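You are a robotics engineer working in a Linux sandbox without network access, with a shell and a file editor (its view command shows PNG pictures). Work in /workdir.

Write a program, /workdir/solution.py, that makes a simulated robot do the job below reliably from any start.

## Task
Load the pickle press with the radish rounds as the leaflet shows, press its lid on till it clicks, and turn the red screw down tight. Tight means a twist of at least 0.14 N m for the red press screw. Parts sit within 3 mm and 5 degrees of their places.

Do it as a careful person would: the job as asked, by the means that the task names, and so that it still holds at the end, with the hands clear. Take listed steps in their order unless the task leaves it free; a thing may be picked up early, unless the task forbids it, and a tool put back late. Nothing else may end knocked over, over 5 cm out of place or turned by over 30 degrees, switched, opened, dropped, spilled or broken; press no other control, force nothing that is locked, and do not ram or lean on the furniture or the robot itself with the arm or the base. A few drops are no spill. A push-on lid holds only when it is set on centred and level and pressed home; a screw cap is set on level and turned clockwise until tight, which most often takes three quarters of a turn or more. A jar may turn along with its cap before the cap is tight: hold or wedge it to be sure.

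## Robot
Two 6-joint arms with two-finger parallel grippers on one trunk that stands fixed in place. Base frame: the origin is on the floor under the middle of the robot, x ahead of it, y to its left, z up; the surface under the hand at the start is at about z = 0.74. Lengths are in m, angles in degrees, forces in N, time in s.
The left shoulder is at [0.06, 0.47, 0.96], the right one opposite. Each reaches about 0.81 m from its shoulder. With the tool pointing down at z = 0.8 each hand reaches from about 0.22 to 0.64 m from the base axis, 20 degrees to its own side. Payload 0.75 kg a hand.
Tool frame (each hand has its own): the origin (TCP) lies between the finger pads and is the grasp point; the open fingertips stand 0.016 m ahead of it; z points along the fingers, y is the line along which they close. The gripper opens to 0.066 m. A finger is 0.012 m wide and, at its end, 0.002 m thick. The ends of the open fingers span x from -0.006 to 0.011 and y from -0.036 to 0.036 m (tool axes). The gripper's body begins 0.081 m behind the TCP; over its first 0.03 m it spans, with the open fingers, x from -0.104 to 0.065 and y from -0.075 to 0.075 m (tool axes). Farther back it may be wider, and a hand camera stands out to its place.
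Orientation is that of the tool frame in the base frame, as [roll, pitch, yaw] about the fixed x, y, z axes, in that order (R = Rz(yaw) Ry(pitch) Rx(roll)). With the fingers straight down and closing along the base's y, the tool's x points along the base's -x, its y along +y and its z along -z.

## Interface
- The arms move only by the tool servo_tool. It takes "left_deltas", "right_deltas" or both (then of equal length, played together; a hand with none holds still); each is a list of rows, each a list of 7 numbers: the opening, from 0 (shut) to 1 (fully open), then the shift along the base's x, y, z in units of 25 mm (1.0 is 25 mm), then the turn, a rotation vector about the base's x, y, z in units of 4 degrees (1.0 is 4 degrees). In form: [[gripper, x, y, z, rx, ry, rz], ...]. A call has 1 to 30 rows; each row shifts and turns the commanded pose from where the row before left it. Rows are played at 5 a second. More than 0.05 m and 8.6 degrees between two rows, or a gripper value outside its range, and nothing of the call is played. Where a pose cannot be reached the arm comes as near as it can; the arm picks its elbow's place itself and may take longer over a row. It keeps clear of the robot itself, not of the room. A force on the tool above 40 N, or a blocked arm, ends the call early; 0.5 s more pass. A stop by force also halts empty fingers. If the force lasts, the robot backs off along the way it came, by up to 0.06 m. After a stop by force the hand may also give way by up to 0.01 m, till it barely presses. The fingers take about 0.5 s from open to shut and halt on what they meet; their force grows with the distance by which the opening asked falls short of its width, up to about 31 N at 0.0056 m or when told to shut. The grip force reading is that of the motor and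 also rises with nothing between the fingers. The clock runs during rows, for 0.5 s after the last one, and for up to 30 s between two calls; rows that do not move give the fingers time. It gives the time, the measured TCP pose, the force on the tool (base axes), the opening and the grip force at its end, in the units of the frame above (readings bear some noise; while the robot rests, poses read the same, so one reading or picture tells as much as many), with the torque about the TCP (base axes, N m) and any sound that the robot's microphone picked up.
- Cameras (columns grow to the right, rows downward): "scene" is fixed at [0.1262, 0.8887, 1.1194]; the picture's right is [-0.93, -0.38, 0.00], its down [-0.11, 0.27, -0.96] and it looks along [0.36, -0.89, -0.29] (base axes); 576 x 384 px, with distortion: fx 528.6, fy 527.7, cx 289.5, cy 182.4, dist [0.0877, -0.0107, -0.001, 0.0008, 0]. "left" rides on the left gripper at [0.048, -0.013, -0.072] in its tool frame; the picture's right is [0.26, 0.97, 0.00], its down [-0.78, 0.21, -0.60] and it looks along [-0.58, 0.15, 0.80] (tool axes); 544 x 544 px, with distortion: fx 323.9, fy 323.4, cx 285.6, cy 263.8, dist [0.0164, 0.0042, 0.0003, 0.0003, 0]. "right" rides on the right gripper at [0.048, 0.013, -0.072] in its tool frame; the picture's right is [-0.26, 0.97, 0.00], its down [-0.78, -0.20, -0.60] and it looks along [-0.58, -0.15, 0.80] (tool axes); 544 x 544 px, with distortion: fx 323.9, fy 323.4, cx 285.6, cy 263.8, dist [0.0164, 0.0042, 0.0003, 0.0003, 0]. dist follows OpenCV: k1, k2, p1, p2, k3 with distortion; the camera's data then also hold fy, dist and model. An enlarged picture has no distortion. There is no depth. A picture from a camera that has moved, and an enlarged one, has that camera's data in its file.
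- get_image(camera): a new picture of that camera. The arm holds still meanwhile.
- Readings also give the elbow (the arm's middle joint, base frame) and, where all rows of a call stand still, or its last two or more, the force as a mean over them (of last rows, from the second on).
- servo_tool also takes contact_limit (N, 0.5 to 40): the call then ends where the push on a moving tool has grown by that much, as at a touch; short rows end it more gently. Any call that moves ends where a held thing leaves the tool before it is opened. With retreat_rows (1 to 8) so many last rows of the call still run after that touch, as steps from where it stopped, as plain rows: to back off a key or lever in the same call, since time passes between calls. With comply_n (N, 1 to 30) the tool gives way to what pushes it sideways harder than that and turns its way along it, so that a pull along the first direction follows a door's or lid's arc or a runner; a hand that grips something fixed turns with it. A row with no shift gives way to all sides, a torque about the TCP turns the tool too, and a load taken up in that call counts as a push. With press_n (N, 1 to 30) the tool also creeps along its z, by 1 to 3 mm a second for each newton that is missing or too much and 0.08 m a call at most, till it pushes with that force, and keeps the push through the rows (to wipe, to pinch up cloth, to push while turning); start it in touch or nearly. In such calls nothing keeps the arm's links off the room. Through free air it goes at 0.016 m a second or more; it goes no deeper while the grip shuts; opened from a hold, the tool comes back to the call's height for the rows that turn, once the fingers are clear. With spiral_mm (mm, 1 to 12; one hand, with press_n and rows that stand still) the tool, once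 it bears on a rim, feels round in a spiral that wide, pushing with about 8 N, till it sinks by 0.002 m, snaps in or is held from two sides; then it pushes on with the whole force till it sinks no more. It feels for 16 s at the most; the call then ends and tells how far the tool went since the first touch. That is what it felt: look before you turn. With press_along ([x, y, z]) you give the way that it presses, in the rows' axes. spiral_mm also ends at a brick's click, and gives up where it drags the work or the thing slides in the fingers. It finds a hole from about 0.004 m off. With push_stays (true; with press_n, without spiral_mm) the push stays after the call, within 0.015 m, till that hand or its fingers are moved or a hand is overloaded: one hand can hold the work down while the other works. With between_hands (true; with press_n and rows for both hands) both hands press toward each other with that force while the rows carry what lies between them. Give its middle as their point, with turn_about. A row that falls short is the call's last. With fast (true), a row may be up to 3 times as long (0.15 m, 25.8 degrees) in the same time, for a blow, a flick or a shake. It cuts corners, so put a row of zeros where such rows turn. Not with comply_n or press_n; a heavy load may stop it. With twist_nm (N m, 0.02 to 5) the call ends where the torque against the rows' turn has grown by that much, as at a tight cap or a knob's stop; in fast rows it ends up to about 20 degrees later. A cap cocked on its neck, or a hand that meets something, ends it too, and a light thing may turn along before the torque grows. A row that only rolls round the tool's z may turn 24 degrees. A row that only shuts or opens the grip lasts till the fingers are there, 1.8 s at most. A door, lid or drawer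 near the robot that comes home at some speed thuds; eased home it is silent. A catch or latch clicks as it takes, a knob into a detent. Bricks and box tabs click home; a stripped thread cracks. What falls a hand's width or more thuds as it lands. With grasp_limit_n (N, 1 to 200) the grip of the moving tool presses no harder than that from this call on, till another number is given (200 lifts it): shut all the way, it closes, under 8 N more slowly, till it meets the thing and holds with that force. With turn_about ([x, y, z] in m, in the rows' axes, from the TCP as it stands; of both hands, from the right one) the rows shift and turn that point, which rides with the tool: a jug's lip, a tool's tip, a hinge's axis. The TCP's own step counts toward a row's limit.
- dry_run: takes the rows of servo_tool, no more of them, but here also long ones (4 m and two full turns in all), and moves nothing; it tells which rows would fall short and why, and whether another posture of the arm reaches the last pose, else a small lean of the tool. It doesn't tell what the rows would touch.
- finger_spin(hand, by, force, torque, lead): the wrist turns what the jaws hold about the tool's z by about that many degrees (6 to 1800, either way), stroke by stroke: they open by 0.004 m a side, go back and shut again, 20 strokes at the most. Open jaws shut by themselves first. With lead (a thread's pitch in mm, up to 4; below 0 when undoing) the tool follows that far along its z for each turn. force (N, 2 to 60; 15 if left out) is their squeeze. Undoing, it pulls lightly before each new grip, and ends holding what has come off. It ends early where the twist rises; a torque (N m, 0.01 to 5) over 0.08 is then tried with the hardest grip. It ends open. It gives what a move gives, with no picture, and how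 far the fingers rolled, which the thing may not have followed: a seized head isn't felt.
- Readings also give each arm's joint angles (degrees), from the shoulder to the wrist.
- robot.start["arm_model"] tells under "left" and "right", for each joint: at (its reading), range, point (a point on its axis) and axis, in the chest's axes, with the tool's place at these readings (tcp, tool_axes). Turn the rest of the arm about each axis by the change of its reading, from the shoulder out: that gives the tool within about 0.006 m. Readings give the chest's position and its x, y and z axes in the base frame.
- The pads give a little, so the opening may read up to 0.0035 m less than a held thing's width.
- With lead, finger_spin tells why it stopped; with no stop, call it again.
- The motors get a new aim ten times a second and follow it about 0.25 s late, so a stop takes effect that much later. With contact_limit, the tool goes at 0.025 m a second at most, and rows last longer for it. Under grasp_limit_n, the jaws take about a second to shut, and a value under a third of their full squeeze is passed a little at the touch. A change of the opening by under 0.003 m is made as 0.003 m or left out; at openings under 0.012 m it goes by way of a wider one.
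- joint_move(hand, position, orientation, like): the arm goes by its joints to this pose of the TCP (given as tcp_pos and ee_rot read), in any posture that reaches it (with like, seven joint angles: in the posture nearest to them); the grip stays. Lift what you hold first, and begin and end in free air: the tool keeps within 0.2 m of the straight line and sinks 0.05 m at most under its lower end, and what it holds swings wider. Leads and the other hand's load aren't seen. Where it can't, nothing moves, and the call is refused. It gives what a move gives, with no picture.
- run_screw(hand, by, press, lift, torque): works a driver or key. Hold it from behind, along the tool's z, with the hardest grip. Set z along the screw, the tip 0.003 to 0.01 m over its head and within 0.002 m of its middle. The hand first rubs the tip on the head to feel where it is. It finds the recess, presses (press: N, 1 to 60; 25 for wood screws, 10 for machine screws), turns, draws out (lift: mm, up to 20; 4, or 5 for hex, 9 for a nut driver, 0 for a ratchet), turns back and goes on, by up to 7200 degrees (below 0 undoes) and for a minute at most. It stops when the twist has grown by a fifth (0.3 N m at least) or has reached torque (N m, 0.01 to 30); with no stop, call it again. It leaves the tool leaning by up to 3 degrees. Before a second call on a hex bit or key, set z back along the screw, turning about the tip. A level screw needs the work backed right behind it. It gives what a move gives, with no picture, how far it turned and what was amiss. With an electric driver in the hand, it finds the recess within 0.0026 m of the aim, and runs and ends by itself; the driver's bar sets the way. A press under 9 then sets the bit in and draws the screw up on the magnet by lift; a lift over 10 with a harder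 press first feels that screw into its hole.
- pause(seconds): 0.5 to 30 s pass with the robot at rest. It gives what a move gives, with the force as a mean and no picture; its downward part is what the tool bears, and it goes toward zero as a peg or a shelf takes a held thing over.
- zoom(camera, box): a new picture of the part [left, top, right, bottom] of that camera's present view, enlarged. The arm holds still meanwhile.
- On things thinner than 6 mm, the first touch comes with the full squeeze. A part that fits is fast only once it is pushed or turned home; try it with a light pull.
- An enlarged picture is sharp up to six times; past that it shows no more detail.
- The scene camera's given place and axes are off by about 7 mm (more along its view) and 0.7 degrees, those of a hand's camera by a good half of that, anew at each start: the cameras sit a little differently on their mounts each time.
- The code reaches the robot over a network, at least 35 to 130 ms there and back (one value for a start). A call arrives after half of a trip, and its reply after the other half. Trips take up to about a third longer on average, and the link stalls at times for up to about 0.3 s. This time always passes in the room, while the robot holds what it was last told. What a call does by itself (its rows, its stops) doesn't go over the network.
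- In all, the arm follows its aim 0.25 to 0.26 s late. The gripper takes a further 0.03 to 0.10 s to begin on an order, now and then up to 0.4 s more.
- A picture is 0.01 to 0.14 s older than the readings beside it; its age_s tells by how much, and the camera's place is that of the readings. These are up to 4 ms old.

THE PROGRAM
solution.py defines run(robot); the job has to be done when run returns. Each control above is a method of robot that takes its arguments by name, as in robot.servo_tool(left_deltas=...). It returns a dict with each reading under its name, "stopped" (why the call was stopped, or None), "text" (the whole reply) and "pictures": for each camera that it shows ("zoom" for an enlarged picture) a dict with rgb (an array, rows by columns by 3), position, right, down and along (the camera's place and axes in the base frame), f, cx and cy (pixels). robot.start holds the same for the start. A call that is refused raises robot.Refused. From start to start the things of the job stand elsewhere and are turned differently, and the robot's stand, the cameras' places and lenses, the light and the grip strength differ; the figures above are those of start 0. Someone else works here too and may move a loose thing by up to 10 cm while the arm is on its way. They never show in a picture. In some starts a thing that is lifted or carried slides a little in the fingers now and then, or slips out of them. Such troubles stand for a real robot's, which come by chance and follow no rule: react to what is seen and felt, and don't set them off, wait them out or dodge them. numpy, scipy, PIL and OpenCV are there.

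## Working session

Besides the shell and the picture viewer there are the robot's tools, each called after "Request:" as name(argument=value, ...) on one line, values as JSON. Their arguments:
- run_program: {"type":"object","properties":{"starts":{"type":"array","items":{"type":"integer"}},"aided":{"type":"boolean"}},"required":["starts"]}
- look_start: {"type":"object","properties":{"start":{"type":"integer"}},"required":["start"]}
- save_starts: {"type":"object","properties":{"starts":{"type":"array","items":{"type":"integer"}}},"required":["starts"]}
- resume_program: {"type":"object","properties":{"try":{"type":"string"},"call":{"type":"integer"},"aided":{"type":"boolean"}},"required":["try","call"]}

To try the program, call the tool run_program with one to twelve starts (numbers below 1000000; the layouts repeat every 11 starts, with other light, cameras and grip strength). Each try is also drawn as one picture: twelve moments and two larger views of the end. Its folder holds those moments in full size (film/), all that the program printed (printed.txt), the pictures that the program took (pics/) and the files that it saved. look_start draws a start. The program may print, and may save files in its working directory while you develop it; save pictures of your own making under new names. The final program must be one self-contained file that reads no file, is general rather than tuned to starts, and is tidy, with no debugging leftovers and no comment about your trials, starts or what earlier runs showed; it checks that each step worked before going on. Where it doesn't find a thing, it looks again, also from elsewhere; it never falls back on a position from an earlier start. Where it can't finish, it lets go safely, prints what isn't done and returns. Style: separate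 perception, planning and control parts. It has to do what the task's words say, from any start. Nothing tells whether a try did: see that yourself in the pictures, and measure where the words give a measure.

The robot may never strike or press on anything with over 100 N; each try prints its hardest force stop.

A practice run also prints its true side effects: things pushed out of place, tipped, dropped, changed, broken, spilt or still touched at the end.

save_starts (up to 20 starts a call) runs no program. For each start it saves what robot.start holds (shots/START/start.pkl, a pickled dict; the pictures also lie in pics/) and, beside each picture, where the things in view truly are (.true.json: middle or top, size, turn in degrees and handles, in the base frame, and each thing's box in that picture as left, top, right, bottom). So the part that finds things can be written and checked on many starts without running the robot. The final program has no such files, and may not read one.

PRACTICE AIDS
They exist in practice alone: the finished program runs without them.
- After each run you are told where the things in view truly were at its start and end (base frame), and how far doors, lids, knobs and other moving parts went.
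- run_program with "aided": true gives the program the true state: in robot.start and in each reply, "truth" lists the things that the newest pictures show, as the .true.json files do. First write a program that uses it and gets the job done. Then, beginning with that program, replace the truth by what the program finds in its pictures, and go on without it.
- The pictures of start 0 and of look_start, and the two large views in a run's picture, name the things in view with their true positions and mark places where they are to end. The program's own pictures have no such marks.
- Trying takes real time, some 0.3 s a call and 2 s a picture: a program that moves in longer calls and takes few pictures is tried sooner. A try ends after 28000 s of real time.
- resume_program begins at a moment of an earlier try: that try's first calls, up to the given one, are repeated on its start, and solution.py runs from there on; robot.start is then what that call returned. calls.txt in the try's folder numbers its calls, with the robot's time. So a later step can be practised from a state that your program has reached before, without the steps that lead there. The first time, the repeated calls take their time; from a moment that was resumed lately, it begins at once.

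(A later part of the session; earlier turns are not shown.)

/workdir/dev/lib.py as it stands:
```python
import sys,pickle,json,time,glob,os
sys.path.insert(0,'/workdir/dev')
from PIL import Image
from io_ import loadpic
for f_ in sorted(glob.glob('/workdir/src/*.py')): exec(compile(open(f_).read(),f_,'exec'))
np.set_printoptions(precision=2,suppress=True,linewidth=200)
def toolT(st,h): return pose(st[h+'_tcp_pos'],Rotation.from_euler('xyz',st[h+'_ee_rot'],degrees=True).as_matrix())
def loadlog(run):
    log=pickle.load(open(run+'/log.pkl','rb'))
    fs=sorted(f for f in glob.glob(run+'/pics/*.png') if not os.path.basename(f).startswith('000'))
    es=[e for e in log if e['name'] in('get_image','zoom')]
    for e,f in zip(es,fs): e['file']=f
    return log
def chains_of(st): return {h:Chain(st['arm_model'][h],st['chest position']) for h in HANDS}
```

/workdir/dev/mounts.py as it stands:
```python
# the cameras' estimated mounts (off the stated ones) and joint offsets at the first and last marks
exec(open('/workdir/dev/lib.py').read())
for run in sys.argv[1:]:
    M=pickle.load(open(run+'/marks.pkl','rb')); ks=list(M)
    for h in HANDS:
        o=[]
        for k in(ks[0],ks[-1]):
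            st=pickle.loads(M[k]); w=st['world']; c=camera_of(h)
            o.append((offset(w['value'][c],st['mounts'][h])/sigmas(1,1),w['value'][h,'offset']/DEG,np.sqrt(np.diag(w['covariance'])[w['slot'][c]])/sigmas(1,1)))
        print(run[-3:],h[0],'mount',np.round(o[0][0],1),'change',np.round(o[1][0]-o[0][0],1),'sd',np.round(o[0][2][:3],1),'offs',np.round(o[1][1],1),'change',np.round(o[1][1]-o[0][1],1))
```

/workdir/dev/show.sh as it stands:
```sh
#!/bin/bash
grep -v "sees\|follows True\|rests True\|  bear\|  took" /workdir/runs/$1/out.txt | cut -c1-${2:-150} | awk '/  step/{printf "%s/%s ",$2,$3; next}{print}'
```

```bash
cd /workdir && cat src/f_plan.py
```

```text
# ----------------------------------------------------------------------------
# Planning
# ----------------------------------------------------------------------------
# How a part is taken: the fingertips' lowest height on it and its width there (mm), the
# squeeze (N), the gap that a finger leaves on opening (mm), the hand's tilts on it, and the
# turn after which it fits its place again (degrees).
Grip = collections.namedtuple("Grip", "kind height width force gap tilts symmetry")
GRIPS = {grip.kind: grip for grip in (
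    Grip("rack", 15.5, 3.7, 30, 8, range(-40, 41, 5), 180),
    Grip("radish", 11, 39.3, 12, 1.7, range(-60, 61, 5), 10),
    Grip("underside", 11, 39.3, 12, 4, range(-60, 61, 5), 10),
    Grip("plate", 8.5, 27.7, 25, 4, range(-10, 56, 5), 90),
    Grip("lid", 16, 37.9, 30, 4, range(-10, 56, 5), 90),
    Grip("screw", 7.6, 47.7, 25, 6, range(-70, 71, 5), 60),
    Grip("rim", 7.6, 47.7, 25, 6, (*range(-165, -74, 5), *range(75, 166, 5)), 60),
    Grip("shank", -21, 14, 25, 5, (*range(-145, -69, 5), *range(70, 146, 5)), 60),
    Grip("faces", 7.6, 15.25, 25, 5, (*range(-105, -74, 5), *range(75, 106, 5)), 60))}
HEADINGS = np.arange(0, 360, 10)
STOP_COST = 2.5
ARM_ROOM = 0.11
# The ways to take a part: the grip, how far it is askew (degrees), and what that costs.
# Only the first one suits the part's goal; the others bring it to a stop on the way.
WAYS = {"radish": [("radish", 0, 0), ("underside", 0, 0),
                   *[("radish", skew, abs(skew) / 3) for skew in (8, -8, 15, -15)]],
        "screw": [("screw", 0, 0), ("faces", 0, 0), ("rim", 0, 0), ("shank", 0, 2),
                  ("faces", 12, 2), ("faces", -12, 2),
                  *[(kind, skew, abs(skew) / 5) for skew in (12, -12, 24, -24)
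                    for kind in ("screw", "rim")]]}
Transfer = collections.namedtuple("Transfer", "cost hand grip grasp stop")


def grasps_of(grip):
    """The tool's poses in the part's frame, at heading zero and tilted about the closing line."""
    tilts = np.array(grip.tilts) * DEG
    R = ry(np.pi - tilts)
    if grip.kind == "underside":
        return pose(2 * grip.height * MM * UP, ry(np.pi)) @ grasps_of(GRIPS["radish"])
    if grip.kind == "faces":
        R = R @ rz(np.pi / 2)
        return pose(grip.height * MM * UP - R @ (Gripper.TIP + 10 * MM * UP), R)
    if grip.kind in ("screw", "rim", "shank"):
        return pose(grip.height * MM * UP - R @ (Gripper.TIP - 8 * MM * UP), R)
    heights = grip.height + 4 * np.cos(tilts) + 5 * np.abs(np.sin(tilts))
    return pose(heights[:, None] * MM * UP - R @ (Gripper.TIP - 4 * MM * UP), R)


def headings_of(grip):
    """The cost of each heading: the fingers close on the rack's tall rib, and best on lobes."""
    if grip.kind == "rack":
        return np.where(HEADINGS % 180, np.inf, 0.0)
    return 1.5 * (HEADINGS % 60 != 30) * (grip.kind in ("screw", "rim"))


def heading_of(grasp):
    return np.arctan2(-grasp[0, 1], grasp[1, 1])


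def skews_of(name, place, angle):
    """For each heading, the turn in the part's frame that sets a grip askew by that angle.

    On the screw the hand swings round, on a radish round it leans toward one finger.
    """
    if name == "screw":
        return np.tile(KNOB @ pose(rotation=rot(angle * place[2, :3])) @ inverse(KNOB),
                       (len(HEADINGS), 1, 1))
    return (pose(12 * MM * UP, rz(HEADINGS * DEG) @ rx(angle) @ rz(-HEADINGS * DEG))
            @ pose(-12 * MM * UP))


def leanings(kind):
    """How a part may be set down, with the cost of each way.

    A radish round may land on one edge, so that the fingers lean away from the tub's wall.
    Its middle then swings about 3 mm toward the wall as it falls flat.
    """
    leans = np.array([0, 13, -13, 16, -16, 19, -19, 22, -22] if kind == "radish" else [0]) * DEG
    middles = np.c_[0 * leans, -3 * np.sign(leans), 19 * np.abs(np.sin(leans)) + 12 * np.cos(leans)]
    return pose(middles * MM, rx(leans)) @ pose(-12 * MM * UP), (leans / (14 * DEG)) ** 2


def nearness(gripper, tools, points):
    """How near the gripper comes to any of the points, at each of these poses."""
    if not len(tools):
        return np.zeros(0)
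    away = np.linalg.norm((points - tools[:, :3, 3].mean(0))[:, :2], axis=1)
    points = points[away < np.minimum(0.07 + 3 * (points[:, 2] - TABLE), 0.22)]
    return np.concatenate([
        gripper.distance((points - few[:, None, :3, 3]) @ few[:, :3, :3]).min(1, initial=1)
        for few in np.array_split(tools, 1 + len(tools) // 20)])


def path_between(chain, start, end, step=25 * MM, turn=6 * DEG):
    """Joint angles, row by row, that take the tool along a straight line and ease off."""
    first, last = chain.forward(start), chain.forward(end)
    count = max(np.linalg.norm((last - first)[:3, 3]) / step, np.abs(end - start).max() / turn,
                np.linalg.norm(offset(last, first)[3:]) / turn)
    count = int(np.ceil(1.25 * count + 1e-6))
    shares = np.arange(1, count + 1) / count
    path = []
    for share in shares - 0.25 * np.sin(2 * np.pi * shares) / (2 * np.pi):
        q = start + share * (end - start)
        straight = chain.solve(pose((first + share * (last - first))[:3, 3],
                                    chain.forward(q)[:3, :3]))
        path.append(straight if chain.allows(straight) and np.abs(straight - q).max() < 0.6 else q)
    return path


class Planner:
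    """Chooses hands, grasps, viewpoints and routes from what the world knows."""

    def __init__(self, world):
        self.world = world
        self.vacant, self.blocked, self.clutter = [], [], np.zeros((0, 3))

    def obstacles(self, without=None):
        """Points on the parts that are not in a hand."""
        world = self.world
        return np.concatenate([np.zeros((0, 3))] + [
            carry(world.frame(part), SHAPES[part].points[::2]) for part in world.parts()
            if part != without and world.parent[part] not in HANDS])

    def clearance(self, tools, gripper, without):
        """How near the gripper comes to the furniture or a part at each of these poses."""
        on_ledge = gripper.hull @ tools[:, ::2, :3].transpose(0, 2, 1) + tools[:, None, ::2, 3]
        over_tub = inverse(self.world.frame("tub")) @ tools
        hull = gripper.hull @ over_tub[:, :3, :3].transpose(0, 2, 1) + over_tub[:, None, :3, 3]
        walls = np.maximum(INSIDE - np.abs(hull[..., :2]).max(-1), hull[..., 2] - RIM).min(1)
        walls[np.abs(over_tub[:, :2, 3]).max(1) > INSIDE] = np.inf
        room = np.min([walls, hull[..., 2].min(1) + 2 * MM, (on_ledge - LEDGE).max(2).min(1)], 0)
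        edge = np.linspace([LEDGE[0], -0.5, LEDGE[1]], [LEDGE[0], 0.5, LEDGE[1]], 100)
        room[room > 0] = np.minimum(room[room > 0], nearness(
            gripper, tools[room > 0], np.r_[self.obstacles(without), edge]))
        return room

    def strain(self, hand, tools):
        """What it costs the arm to hold these poses; infinite where it can't."""
        chain = self.world.chains[hand]
        q = chain.solve(tools)
        excess = [(32 * DEG + chain.SHIFT - q[..., 2]) / (14 * DEG),
                  (np.abs(q[..., 3]) - 50 * DEG) / (60 * DEG), (40 * DEG - q[..., 4]) / (15 * DEG),
                  (q[..., 4] - 100 * DEG) / (15 * DEG), (np.abs(q[..., 5]) - 70 * DEG) / (70 * DEG),
                  np.arccos(np.clip(-tools[..., 2, 2], -1, 1)) / (35 * DEG)]
        within = chain.allows(q) & (q - self.world.error(hand) < chain.HIGHEST).all(-1)
        return np.where(within, (np.maximum(excess, 0) ** 2).sum(0), np.inf)

    def cost(self, hand, tools, width, without):
        """The cost of coming down to these poses with the gripper that wide.

        The clutter is known only roughly, so it makes a pose dear but never bars it.
        """
        cost = (self.strain(hand, tools) + self.strain(hand, raised(tools, 0.08))) / 2
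        gripper, valid = Gripper(width), np.isfinite(cost)
        room = self.clearance(tools[valid], gripper, without) / MM
        cost[valid] += np.where(room > 1.5, np.maximum(9 - room, 0) ** 2 / 9, np.inf)
        valid = np.isfinite(cost)
        cost[valid] += np.maximum(8 - nearness(gripper, tools[valid], self.clutter) / MM, 0) ** 2 / 5
        return cost

    def taking(self, name, grip, place):
        """The cost of gripping the part at that place: by hand, tilt and heading.

        Grips like those that have failed before cost more.
        """
        allowed = np.isfinite(headings_of(grip))
        tools = (place @ pose(rotation=rz(HEADINGS * DEG)))[allowed] @ grasps_of(grip)[:, None]
        cost = np.full((len(HANDS), len(grip.tilts), len(HEADINGS)), np.inf)
        tried = sum((np.abs(tools - T)[..., :3, 3].max(-1) < 20 * MM)
                    & (np.abs(tools - T).max((-2, -1)) < 0.5) for T in self.blocked)
        cost[..., allowed] = [self.cost(hand, tools, (grip.width + 14) * MM, name) + 6 * tried
                              for hand in HANDS]
        return cost + headings_of(grip)

    def setting(self, hand, name, grip, goal, grasps, headings):
        """The cost of setting it down at the goal, by grasp and heading, and the tool's poses."""
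        leans, extra = leanings(grip.kind)
        tools = goal @ pose(rotation=rz(headings))[:, None] @ leans @ grasps[:, None, None]
        cost = self.cost(hand, tools, (grip.width + 2 * grip.gap) * MM, name) + extra
        best = cost.argmin(-1)[..., None, None, None]
        return cost.min(-1), np.take_along_axis(tools, best, 2)[:, :, 0]

    def arriving(self, name, goal):
        """The cost of setting the part down at its goal: by hand, tilt and heading."""
        grip = GRIPS[kind_of(name)]
        return np.array([self.setting(hand, name, grip, goal, grasps_of(grip), HEADINGS * DEG)[0]
                         for hand in HANDS])

    def stops(self, name):
        """The poses in which a part can be put down on the way: where others have been taken."""
        places = [place for place in self.vacant if np.linalg.norm(
            self.obstacles(name)[:, :2] - place, axis=1).min(initial=1) > 45 * MM]
        places = places or self.vacant
        if name == "screw":
            return [T for place in places for T, _ in resting_poses(name, place, 0.0)]
        stops = [pose([*place, TABLE], rz(yaw_of(self.world.frame("tub")))) for place in places]
        if name in RADISHES and self.world.upset(name):
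            stops += [T for place in places for T, _ in resting_poses("upset radish", place, 0.0)
                      if T[2, 2] > -0.5]
        return stops

    def transfer(self, name, arriving, straight=True):
        """The first leg of the part's best way to its goal, straight or by a stop."""
        def leg(grip, skews, first, second, stop=None):
            period = grip.symmetry // 10
            second = second.reshape(*second.shape[:2], -1, period).min(2)
            total = first + np.tile(second, len(HEADINGS) // period)
            hand, tilt, heading = np.unravel_index(total.argmin(), total.shape)
            grasp = pose(rotation=rz(HEADINGS[heading] * DEG)) @ grasps_of(grip)[tilt]
            return Transfer(total.min(), HANDS[hand], grip, skews[heading] @ grasp, stop)

        @functools.lru_cache(None)
        def at_stop(index, grip):
            return self.taking(name, grip, stops[index])

        place, last, stops = self.world.frame(name), GRIPS[kind_of(name)], self.stops(name)
        best = Transfer(np.inf, HANDS[0], last, np.eye(4), None)
        for kind, skew, extra in WAYS.get(last.kind, [(last.kind, 0, 0)]):
            grip, skews = GRIPS[kind], skews_of(name, place, skew * DEG)
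            if STOP_COST + extra > best.cost:
                continue
            taking = self.taking(name, grip, place @ skews) + extra
            if straight and grip is last and not skew:
                best = leg(grip, skews, taking, arriving)
            for index, stop in enumerate(stops if STOP_COST + taking.min() < best.cost else []):
                rest = STOP_COST + min(leg(last, skews, at_stop(index, last), arriving).cost, 20)
                rest += 0.7 * (name == "screw" and stop[2, 2] < 0.1)
                if rest + taking.min() < best.cost:
                    best = min(best, leg(grip, skews, taking + rest, at_stop(index, grip), stop),
                               key=lambda way: way.cost)
        return best

    def early_transfer(self):
        """The screw's way to a stop, if the lid on the tub would make its way much harder."""
        world, lid = self.world, self.world.value["lid"]
        world.value["lid"] = raised(world.frame("tub"), LEVELS["lid"])
        arriving = self.arriving("screw", raised(world.frame("tub"), LEVELS["screw"]))
        later = self.transfer("screw", arriving)
        world.value["lid"] = lid
        now = self.transfer("screw", arriving, straight=False)
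        return now if now.cost + 1.5 < later.cost else None

    def seat(self, hand, name, grip, goal):
        """The cost and the part's pose at the goal, for the way it really sits in the hand."""
        grasp = self.world.frame(hand, name)
        heading = heading_of(grasp)
        cost, tools = self.setting(hand, name, grip, goal,
                                   (pose(rotation=rz(-heading)) @ grasp)[None],
                                   heading + np.arange(0, 360, grip.symmetry) * DEG)
        return cost.min(), tools[0, cost.argmin()] @ inverse(grasp)

    def rest(self, hand, name, grip, stop):
        """The pose in which to put the held part down: at that stop, unless it sits badly."""
        options = [] if stop is None else [self.seat(hand, name, grip, stop)]
        if not options or options[0][0] > 7:
            for T in self.stops(name):
                cost, seat = self.seat(hand, name, grip, T)
                options.append((cost + 2 + 5 * (T[2, 2] < -0.5), seat))
        return min(options, key=lambda option: option[0])[1]

    def next_round(self, rounds, goals):
        """Share the goals out among the rounds, and tell the hardest pair, which goes first."""
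        arriving = [self.arriving(rounds[0], goal) for goal in goals]
        costs = np.minimum([[self.transfer(name, a).cost for a in arriving] for name in rounds], 99)
        rows = range(len(rounds))
        best = min(itertools.permutations(rows), key=lambda order: costs[rows, order].sum())
        index = int(costs[rows, best].argmax())
        return index, best[index]

    def knob_grasp(self, hand):
        """The grip from above on two of the knob's lobes that leaves the wrist a long stroke."""
        screw = self.world.frame("screw")
        middle = carry(screw, 11 * MM * UP)
        bearing, roll = self.world.chains[hand].bearing(middle), -130 * DEG
        heading = heading_of(inverse(screw) @ tool_pose(middle, bearing, 0.0, roll))
        return tool_pose(middle, bearing, 0.0, roll + wrap(heading - 30 * DEG, 60 * DEG))

    def turning_hand(self):
        """The hand that stands best upright over the screw."""
        costs = {hand: self.strain(hand, self.knob_grasp(hand) @ pose(rotation=rz(130 * DEG)))
                 for hand in HANDS}
        return min(costs, key=costs.get) if np.isfinite(min(costs.values())) else None

    def pointing(self, point, width, without):
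        """The hand and the pose that best put the fingertips on a point."""
        options = []
        for hand in HANDS:
            chain = self.world.chains[hand]
            tilts = [(0, 0), *circle(7 * DEG, 8), *circle(14 * DEG, 8), *circle(21 * DEG, 8)]
            tools = np.array([
                pose(point, rot([*tilt, 0])) @ tool_pose((0, 0, 0), chain.bearing(point), 0, roll)
                for tilt in tilts for roll in np.arange(-90, 91, 15) * DEG]) @ pose(-Gripper.TIP)
            cost = (self.cost(hand, tools, width, without) + 0.01 * np.abs(chain.solve(tools)[:, 5])
                    + (tools[:, 2, 1] / 0.07) ** 2)
            options.append((cost.min(), hand, tools[cost.argmin()]))
        cost, hand, tool = min(options, key=lambda option: option[0])
        if not np.isfinite(cost):
            raise Unfinished(f"no hand can press on the {without}")
        return hand, tool

    def viewpoint(self, hand, point, distance, slant, swing=0.0):
        """A pose from which the camera sees the point between the open fingers."""
        eye = self.world.value[camera_of(hand)][:3, 3]
        sight = unit([14 * MM, 0, 0] - eye)
        bearing = self.world.chains[hand].bearing(point) + swing
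        tilts = slant - np.arccos(sight[2]) + np.arange(0, 50, 5) * DEG
        R = rz(bearing) @ ry(np.pi - tilts)
        tools = pose(point - R @ (eye + distance * sight), R)
        return tools[(self.strain(hand, tools) + 0.15 * np.arange(len(tools))).argmin()]

    def load(self, hand):
        """Points on the gripper and on what it holds, in the tool frame."""
        points, name = Gripper(self.world.width[hand]).hull, self.world.held(hand)
        if name is None:
            return points
        return np.r_[points, carry(self.world.frame(name, hand), SHAPES[name].points[::8])]

    def route(self, hand, start, target):
        """Joint angles that go up, over all that stands in the way, and down to the target."""
        chain, load, obstacles = self.world.chains[hand], self.load(hand), self.obstacles()
        first, end = chain.forward(start), chain.solve(target)
        swept = np.concatenate([carry(chain.forward(q), load)
                                for q in [start] + path_between(chain, start, end)])
        below = swept[:, 2] - np.repeat([first[2, 3]] + [
            chain.forward(q)[2, 3] for q in path_between(chain, start, end)], len(load))
        near = cKDTree(swept[:, :2]).query(obstacles[:, :2])[0] < 0.04
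        level = obstacles[near, 2].max(initial=TABLE + 0.066) + 0.016 - below.min()
        corners = [start] + [chain.solve(raised(T, level - T[2, 3]))
                             for T in (first, target) if T[2, 3] < level] + [end]
        return [q for a, b in zip(corners, corners[1:]) for q in path_between(chain, a, b)] or [end]

    def gap(self, hand, path):
        """How near the path takes this arm to the other one."""
        def skeleton(side, q):
            T = self.world.chains[side].forward(q)
            return np.r_[carry(T, self.load(side)), self.world.chains[side].forearm(q)]

        far = other(hand)
        tree = cKDTree(skeleton(far, self.world.angles[far] + self.world.error(far)))
        return min(tree.query(skeleton(hand, q))[0].min() for q in path)

    def lookout(self, hand, point):
        """A viewpoint on the other hand's work that leaves it room."""
        posts = np.array([self.viewpoint(hand, point, distance, 48 * DEG, swing * DEG)
                          for distance in (0.37, 0.45) for swing in (0, 25, -25, 50, -50)])
        gaps = np.array([self.gap(hand, [q]) for q in self.world.chains[hand].solve(posts)])
        return posts[(self.strain(hand, posts) + 0.7 * np.arange(len(posts))
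                      + (np.maximum(ARM_ROOM - gaps, 0) / 0.015) ** 2).argmin()]


def funnel(seat, tub, bearing, tilt, against):
    """Poses that take a square part into the tub's mouth, its near corner first.

    The low corner goes in well clear of the walls and is then drawn against
    them, so that they line the part up before it is levelled.
    """
    corners = oblong(1, 1) @ tub[:3, :2].T
    ahead = corners[(corners @ rz(bearing)[:, 0]).argmax()]
    rim = tub[2, 3] + RIM

    def at(shift, height, share):
        return pose(np.r_[seat[:2, 3], rim + height] + shift * ahead,
                    rot(share * tilt * unit(np.cross(ahead, UP))) @ seat[:3, :3])

    dip, aside = 75 * MM * np.sin(tilt), 3 * MM
    return [at(aside, dip + 8 * MM, 1), at(aside, 1.5 * MM, 1), at(against, 1.5 * MM, 1),
            at(against, -0.6 * dip, 0.5), at(against / 3, -1.2 * dip, 0), raised(seat, -0.5 * MM)]
```

Request:
run_program(starts=[233,244], aided=true)

```text
start 233: the program ran to its end; ended at 1046 s after 520 calls; force stops 0; side effects: none; picture: runs/060_start233/film.png
truly, at the start (base frame, m): pickle press tub middle [0.454, -0.046, 0.773], turned -84.0 degrees; drain rack middle [0.29, -0.053, 0.753], turned -90.0 degrees; pressure plate middle [0.303, 0.091, 0.751], turned 165.0 degrees; radish round middle [0.288, -0.162, 0.759], turned -91.0 degrees; radish round middle [0.358, -0.181, 0.759], turned -21.0 degrees; radish round middle [0.426, -0.164, 0.759], turned -91.0 degrees; radish round middle [0.606, -0.184, 0.751], turned 175.0 degrees; pickle press lid middle [0.458, 0.105, 0.757], turned -96.0 degrees; red press screw middle [0.611, -0.1, 0.761], turned -22.0 degrees; blue guest cup middle [0.423, -0.28, 0.773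], turned -90.0 degrees; wooden saucer middle [0.523, -0.28, 0.746], turned -90.0 degrees; tea ball middle [0.353, -0.28, 0.751], turned -90.0 degrees; pink napkin middle [0.367, -0.48, 0.746], its own corners [[0.253, -0.389, 0.744], [0.266, -0.633, 0.753], [0.369, -0.406, 0.745], [0.502, -0.374, 0.744]], 66% lying open; blue cup lid middle [0.62, -0.31, 0.755], turned -90.0 degrees; steel tea infuser middle [0.283, -0.28, 0.762], turned -90.0 degrees; radish dish middle [0.392, -0.164, 0.744], turned -91.0 degrees
truly, at the end (base frame, m): pickle press tub middle [0.461, -0.045, 0.773], turned -84.0 degrees; drain rack middle [0.462, -0.045, 0.756], turned -84.0 degrees; pressure plate middle [0.462, -0.046, 0.783], turned 96.0 degrees; radish round middle [0.432, -0.02, 0.761], turned -85.0 degrees; radish round middle [0.486, -0.016, 0.761], turned -118.0 degrees; pickle press lid middle [0.461, -0.045, 0.816], turned -174.0 degrees; red press screw middle [0.461, -0.045, 0.823], turned 66.0 degrees; steel tea infuser middle [0.283, -0.28, 0.762], turned -90.0 degrees; pink napkin middle [0.367, -0.48, 0.746], its own corners [[0.253, -0.389, 0.744], [0.266, -0.633, 0.753], [0.369, -0.406, 0.745], [0.502, -0.374, 0.744]], 66% lying open; tea ball middle [0.353, -0.28, 0.751], turned -90.0 degrees; blue guest cup middle [0.423, -0.28, 0.773], turned -90.0 degrees; radish dish middle [0.392, -0.164, 0.744], turned -91.0 degrees; wooden saucer middle [0.523, -0.28, 0.746], turned -90.0 degrees; blue cup lid middle [0.62, -0.31, 0.755], turned -90.0 degrees
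The press is loaded, its lid has clicked and the screw is ti

start 244: the program ran to its end; ended at 1251 s after 673 calls; force stops 0; side effects: none; picture: runs/060_start244/film.png
truly, at the start (base frame, m): pickle press tub middle [0.454, -0.046, 0.773], turned -84.0 degrees; drain rack middle [0.29, -0.053, 0.753], turned -90.0 degrees; pressure plate middle [0.303, 0.091, 0.751], turned 165.0 degrees; radish round middle [0.288, -0.162, 0.759], turned -91.0 degrees; radish round middle [0.358, -0.181, 0.759], turned -21.0 degrees; radish round middle [0.426, -0.164, 0.759], turned -91.0 degrees; radish round middle [0.606, -0.184, 0.751], turned 175.0 degrees; pickle press lid middle [0.458, 0.105, 0.757], turned -96.0 degrees; red press screw middle [0.611, -0.1, 0.761], turned -22.0 degrees; steel tea infuser middle [0.283, -0.28, 0.762], turned -90.0 degrees; blue guest cup middle [0.423, -0.28, 0.773], turned -90.0 degrees; tea ball middle [0.353, -0.28, 0.751], turned -90.0 degrees; radish dish middle [0.392, -0.164, 0.744], turned -91.0 degrees; wooden saucer middle [0.523, -0.28, 0.746], turned -90.0 degrees; pink napkin middle [0.367, -0.48, 0.746], its own corners [[0.253, -0.389, 0.744], [0.266, -0.633, 0.753], [0.369, -0.406, 0.745], [0.502, -0.374, 0.744]], 66% lying open; screw holder middle [0.565, 0.02, 0.755], turned -90.0 degrees
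truly, at the end (base frame, m): pickle press tub middle [0.442, -0.049, 0.773], turned -100.0 degrees; drain rack middle [0.443, -0.05, 0.756], turned -100.0 degrees; pressure plate middle [0.443, -0.051, 0.783], turned 80.0 degrees; radish round middle [0.42, -0.019, 0.761], turned -103.0 degrees; radish round middle [0.473, -0.028, 0.761], turned -130.0 degrees; radish round middle [0.408, -0.074, 0.761], turned -176.0 degrees; pickle press lid middle [0.442, -0.049, 0.816], turned 170.0 degrees; red press screw middle [0.442, -0.049, 0.823], turned 156.0 degrees; steel tea infuser middle [0.283, -0.28, 0.762], turned -90.0 degrees; pink napkin middle [0.367, -0.48, 0.746], its own corners [[0.253, -0.389, 0.744], [0.266, -0.633, 0.753], [0.369, -0.406, 0.745], [0.502, -0.374, 0.744]], 66% lying open; tea ball middle [0.353, -0.28, 0.751], turned -90.0 degrees; blue guest cup middle [0.423, -0.28, 0.773], turned -90.0 degrees; radish dish middle [0.392, -0.164, 0.744], turned -91.0 degrees; wooden saucer middle [0.523, -0.28, 0.746], turned -90.0 degrees; blue cup lid middle [0.62, -0.31, 0.755], turned -90.0 degrees
the screw is not where it was; trying again
The press is loaded, its lid has clicked and the screw is ti
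```

```bash
cd /workdir && export OMP_NUM_THREADS=1; grep -h "FINGERS" runs/060_*/out.txt; python3 dev/fin.py runs/060_start233 runs/060_start244 2>/dev/null; python3 dev/mounts.py runs/060_start233 runs/060_start244; grep -h "LEAVE\|SEIZE\|stroke\|PRINT\|MARK" runs/060_start244/out.txt | cut -c1-150; grep -h LEAVE runs/060_start233/out.txt
```

```text
[2] FINGERS left 1.00 0.96 [-0.6 -2.5 -3.  -0.2 -0.  -0.1]
[5] FINGERS right 1.00 0.95 [-3.  -4.2  2.9 -0.3 -0.2  0.1]
[2] FINGERS left 1.00 0.95 [ 3.4 -1.4 -6.7 -0.5 -0.1  0.1]
[5] FINGERS right 1.00 0.93 [-1.2 -1.1 -1.1 -0.5  0.2 -0.3]
233 early [1.6 1.3 1.9 0.7] late [1.3 1.2 1.7 0.9] from rack [0.4 0.9 0.8 1.8] shift [-0.  -0.4] rack [1.1 0.9] [1.1 0.5] drags 3
244 early [1.  1.6 0.5 1.5] late [0.9 0.8 0.9 1. ] from rack [1.7 1.3 1.2 1.6] shift [ 0.2 -0.7] rack [0.2 1. ] [0.5 0.7] drags 2
233 l mount [-3.6  1.4  0.9 -0.1  0.1 -0. ] change [-0.1 -0.3  0.6 -0.2 -0.1 -0. ] sd [0.4 0.4 0.4] offs [-1.   0.4 -0.4  1.  -1.1 -3.2] change [-0.1  0.1 -0.   0.  -0.1 -0. ]
233 r mount [-2.6  2.3 -5.  -0.   0.2 -0.1] change [ 0.1  0.2 -0.4 -0.  -0.   0. ] sd [0.4 0.4 0.5] offs [ 0.5  0.3 -0.4 -3.   1.9 -0. ] change [-0.1 -0.2  0.4 -0.  -0.1 -0.1]
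244 l mount [-6.2 -2.1  4.3 -0.   0.3 -0.1] change [ 0.1 -0.4 -0.  -0.3 -0.  -0. ] sd [0.4 0.4 0.4] offs [-0.8  0.4 -0.2  1.  -1.3 -3.3] change [-0.  -0.   0.3  0.1 -0.4  0.1]
244 r mount [-2.3  1.  -0.   0.   0.3  0.3] change [ 0.9  0.2 -1.2  0.   0.1 -0. ] sd [0.4 0.4 0.5] offs [ 0.5  0.4 -0.5 -3.2  1.9  0.5] change [-0.1 -0.1  0.2 -0.1 -0.2  0. ]
MARK insert rack call 19
MARK lay_round radish 2 call 45
MARK lay_round radish 4 call 85
MARK lay_round radish 3 call 114
MARK lay_round radish 1 call 135
MARK cover_rounds plate call 173
MARK lay_out screw call 203
MARK insert lid call 203
MARK press_lid lid call 231
MARK stand_screw screw call 241
PRINT the screw is not where it was; trying again
MARK tighten screw call 290
[301]   SEIZE wanted [-0. -0.] got [-0.   0.7] line [-0.42 -0.91]
[309]   stroke [ 0.1 -0.3] 0.0 155 0.03
[312]   LEAVE {'lid': True} [ 1.3 -0.3  0.2]
[325]   SEIZE wanted [ 0.  -0.7] got [-1.  -0.9] line [ 0.22 -0.97]
[333]   stroke [1.1 1.1] 0.0 152 0.0
[336]   LEAVE {'lid': True} [2.3 0.6 0.5]
[346]   SEIZE wanted [1.  0.2] got [-0.5 -0.5] line [ 0.25 -0.97]
[354]   stroke [1.5 1.5] 0.0 151 -0.010000000000000009
[357]   LEAVE {'lid': True} [-0.6 -0.2  4.5]
[369]   SEIZE wanted [1.5 0.7] got [-0.2 -0.1] line [ 0.28 -0.96]
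[378]   stroke [1.4 1.3] 0.0 155 -0.04000000000000001
[381]   LEAVE {'lid': True} [ 5.7  0.9 -3.4]
[392]   SEIZE wanted [1.6 0.7] got [-0.9  0.2] line [ 0.34 -0.94]
[401]   stroke [3.6 1.7] 0.0 155 0.03
[404]   LEAVE {'lid': True} [2.2 0.8 0.3]
[426]   SEIZE wanted [2.6 0.5] got [-0.5  1.1] line [ 0.22 -0.98]
[434]   stroke [3.6 1.7] 0.0 153 -0.020000000000000018
[437]   LEAVE {'lid': True} [ 2.6 -0.3  2.8]
[459]   SEIZE wanted [ 3.  -0.5] got [-1.1  0.2] line [ 0.24 -0.97]
[467]   stroke [3.6 1.7] 0.0 152 0.01999999999999999
[470]   LEAVE {'lid': True} [2.3 0.1 2.7]
[492]   SEIZE wanted [ 4.1 -0.8] got [0.3 0.9] line [ 0.28 -0.96]
[540]   stroke [3.7 1.5] 0.12 -13 -0.16
[543]   LEAVE {'lid': True} [ 8.3 -0.4 -0.9]
[557]   SEIZE wanted [ 3.9 -1.7] got [-0.3 -1.2] line [ 0.26 -0.97]
[585]   stroke [3.7 1.6] 0.11 -130 0.09
[588]   LEAVE {'lid': True} [-1.6  0.3 -0.8]
[598]   SEIZE wanted [ 4.1 -0.5] got [ 0.1 -0.3] line [ 0.19 -0.98]
[621]   stroke [4.  0.5] 0.03 -128 -0.09000000000000001
[624]   LEAVE {'lid': True} [0.1 0.1 2.4]
[634]   SEIZE wanted [ 4.  -0.2] got [-0.3  0.2] line [ 0.15 -0.99]
[662]   stroke [ 3.9 -0.9] 0.23 -126 0.19
[665]   LEAVE {'lid': True} [ 3.5  2.2 -3.4]
PRINT The press is loaded, its lid has clicked and the screw is tight.
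[312]   LEAVE {'lid': True} [-5.2 -1.7  5. ]
[339]   LEAVE {'lid': True} [-3.2 -0.6  0.9]
[367]   LEAVE {'lid': True} [-2.1 -0.3  0.3]
[396]   LEAVE {'lid': True} [-2.   0.4 -0.9]
[420]   LEAVE {'lid': True} [-3.2  0.3  3.7]
[453]   LEAVE {'lid': True} [-2.9  0.7  4.7]
[479]   LEAVE {'lid': True} [-3.3  0.4  6.6]
[512]   LEAVE {'lid': True} [-3.4 -0.   2. ]
```

```bash
cd /workdir && export OMP_NUM_THREADS=1; cat dev/tight.py; python3 dev/tight.py runs/060_start244 runs/060_start233; dev/show.sh 060_start244 2000 | sed -n '/\[470\]/,$p'; cat runs/060_start244/printed.txt | tail -5; ls runs/060_start244
```

```text
# usage: tight.py runs...  the screw's way down (aided): turns in all, last estimate, last readings
exec(open('/workdir/dev/lib.py').read())
import re
for run in sys.argv[1:]:
    log=pickle.load(open(run+'/log.pkl','rb')); out=open(run+'/out.txt').read()
    m=re.findall(r'MARK tighten screw call (\d+)',out)
    if not m: continue
    a=int(m[0]); ys=[];zs=[];est=[]
    for e in log[a:]:
        tr=lambda n:[t for t in e.get('truth',[]) if t['name']==n]
        if tr('red press screw') and tr('pickle press lid'): s,l=tr('red press screw')[0],tr('pickle press lid')[0]; ys.append(s['yaw']-l['yaw']); zs.append(s['centre'][2])
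        if 'est' in e: est.append((e['est']['screw'][0][2,3]-e['est']['lid'][0][2,3]+LEVELS['lid'])/MM)
    d=-np.diff(ys)%360; d[d>340]-=360; cum=np.r_[0,np.cumsum(d)]; zs=np.array(zs)
    at=[int(cum[-1]-cum[np.argmax(zs<z)]) if (zs<z).any() else None for z in(.8255,.8245,.8235)]
    steps=re.findall(r'step \S+ (\S+)',out)[-14:]
    print(run[-3:],'turned',int(cum[-1]),'rel yaw',int(ys[-1]%360),'z',zs[-1],'since 825/824/823',at,'est',np.round([est[0],est[-1]],1),' '.join(s[1:] for s in steps))
244 turned 2174 rel yaw 346 z 0.823 since 825/824/823 [415, 314, 118] est [106.9  96.4] .14 .27 .25 .27 .16 .19 .22 .20 .13 .16 .23 .17 .16 .19
233 turned 2160 rel yaw 240 z 0.823 since 825/824/823 [500, 300, 104] est [107.1  96.5] 0.01 .02 0.01 0.01 .01 0.04 0.02 0.01 0.01 0.01 .21 .31 .26 .41
[470]   LEAVE {'lid': True} [2.3 0.1 2.7]
[492]   SEIZE wanted [ 4.1 -0.8] got [0.3 0.9] line [ 0.28 -0.96]
-147.5/0.02 -146.6/0.03 -145.2/0.00 -144.2/0.00 [498]   roll 35 -109 None 0.11 [5.2, 4.1, 12.7] z 97.2 tub [432.  -59.    2.2]
[499]   roll 35 -74 None 0.18 [4.0, 5.2, 11.2] z 97.2 tub [432.  -59.    2.2]
[500]   roll 35 -39 None 0.32 [5.8, 5.4, 11.2] z 97.2 tub [432.  -59.    2.2]
-38.3/0.18 -37.2/0.15 -36.4/0.20 -35.6/0.21 -35.0/0.17 -34.1/0.21 -33.3/0.23 -32.6/0.23 -32.2/0.20 -31.5/0.24 -30.8/0.20 -30.0/0.18 -29.5/0.17 -28.9/0.21 -27.6/0.27 -27.5/0.24 -27.0/0.22 -26.2/0.20 -25.0/0.19 -24.5/0.26 -24.0/0.18 -23.3/0.24 -22.4/0.18 -21.8/0.28 -21.4/0.22 -20.6/0.20 -19.6/0.13 -18.1/0.20 -17.6/0.12 -16.0/0.02 -14.7/-0.11 -13.0/-0.16 [540]   stroke [3.7 1.5] 0.12 -13 -0.16
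[543]   LEAVE {'lid': True} [ 8.3 -0.4 -0.9]
[557]   SEIZE wanted [ 3.9 -1.7] got [-0.3 -1.2] line [ 0.26 -0.97]
-147.3/0.25 -146.7/0.31 -146.4/0.23 -145.7/0.30 -145.4/0.14 -144.2/0.16 -143.4/0.21 -142.6/0.27 -142.1/0.08 -141.0/0.25 -140.4/0.21 -139.6/0.19 -139.1/0.04 -137.9/0.18 -137.1/0.16 -135.9/0.21 -135.0/-0.06 -134.1/0.09 -132.5/0.11 -131.4/0.03 -130.5/-0.02 -129.6/0.09 [585]   stroke [3.7 1.6] 0.11 -130 0.09
[588]   LEAVE {'lid': True} [-1.6  0.3 -0.8]
[598]   SEIZE wanted [ 4.1 -0.5] got [ 0.1 -0.3] line [ 0.19 -0.98]
-142.8/0.22 -142.3/0.22 -141.7/0.28 -140.9/0.25 -140.7/0.14 -139.6/0.20 -138.8/0.20 -137.6/0.22 -137.3/0.16 -136.2/0.19 -135.3/0.22 -134.5/0.13 -134.3/0.11 -133.2/0.17 -131.8/0.02 -130.5/0.03 -129.7/-0.02 -128.3/-0.09 [621]   stroke [4.  0.5] 0.03 -128 -0.09000000000000001
[624]   LEAVE {'lid': True} [0.1 0.1 2.4]
[634]   SEIZE wanted [ 4.  -0.2] got [-0.3  0.2] line [ 0.15 -0.99]
-140.6/0.21 -140.1/0.18 -138.9/0.26 -138.5/0.30 -138.4/0.20 -137.4/0.27 -136.9/0.27 -136.6/0.27 -136.5/0.14 -135.2/0.27 -135.1/0.25 -134.1/0.27 -134.0/0.16 -132.7/0.19 -131.9/0.22 -131.0/0.20 -130.8/0.13 -129.5/0.16 -128.3/0.23 -127.8/0.17 -127.6/0.16 -126.2/0.19 [662]   stroke [ 3.9 -0.9] 0.23 -126 0.19
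[665]   LEAVE {'lid': True} [ 3.5  2.2 -3.4]
PRINT The press is loaded, its lid has clicked and the screw is tight.
[668] LET_GO
END 673
the screw is not where it was; trying again
The press is loaded, its lid has clicked and the screw is ti
calls.txt
film
film.png
log.pkl
marks.pkl
out.txt
pics
printed.txt
solution.py
```

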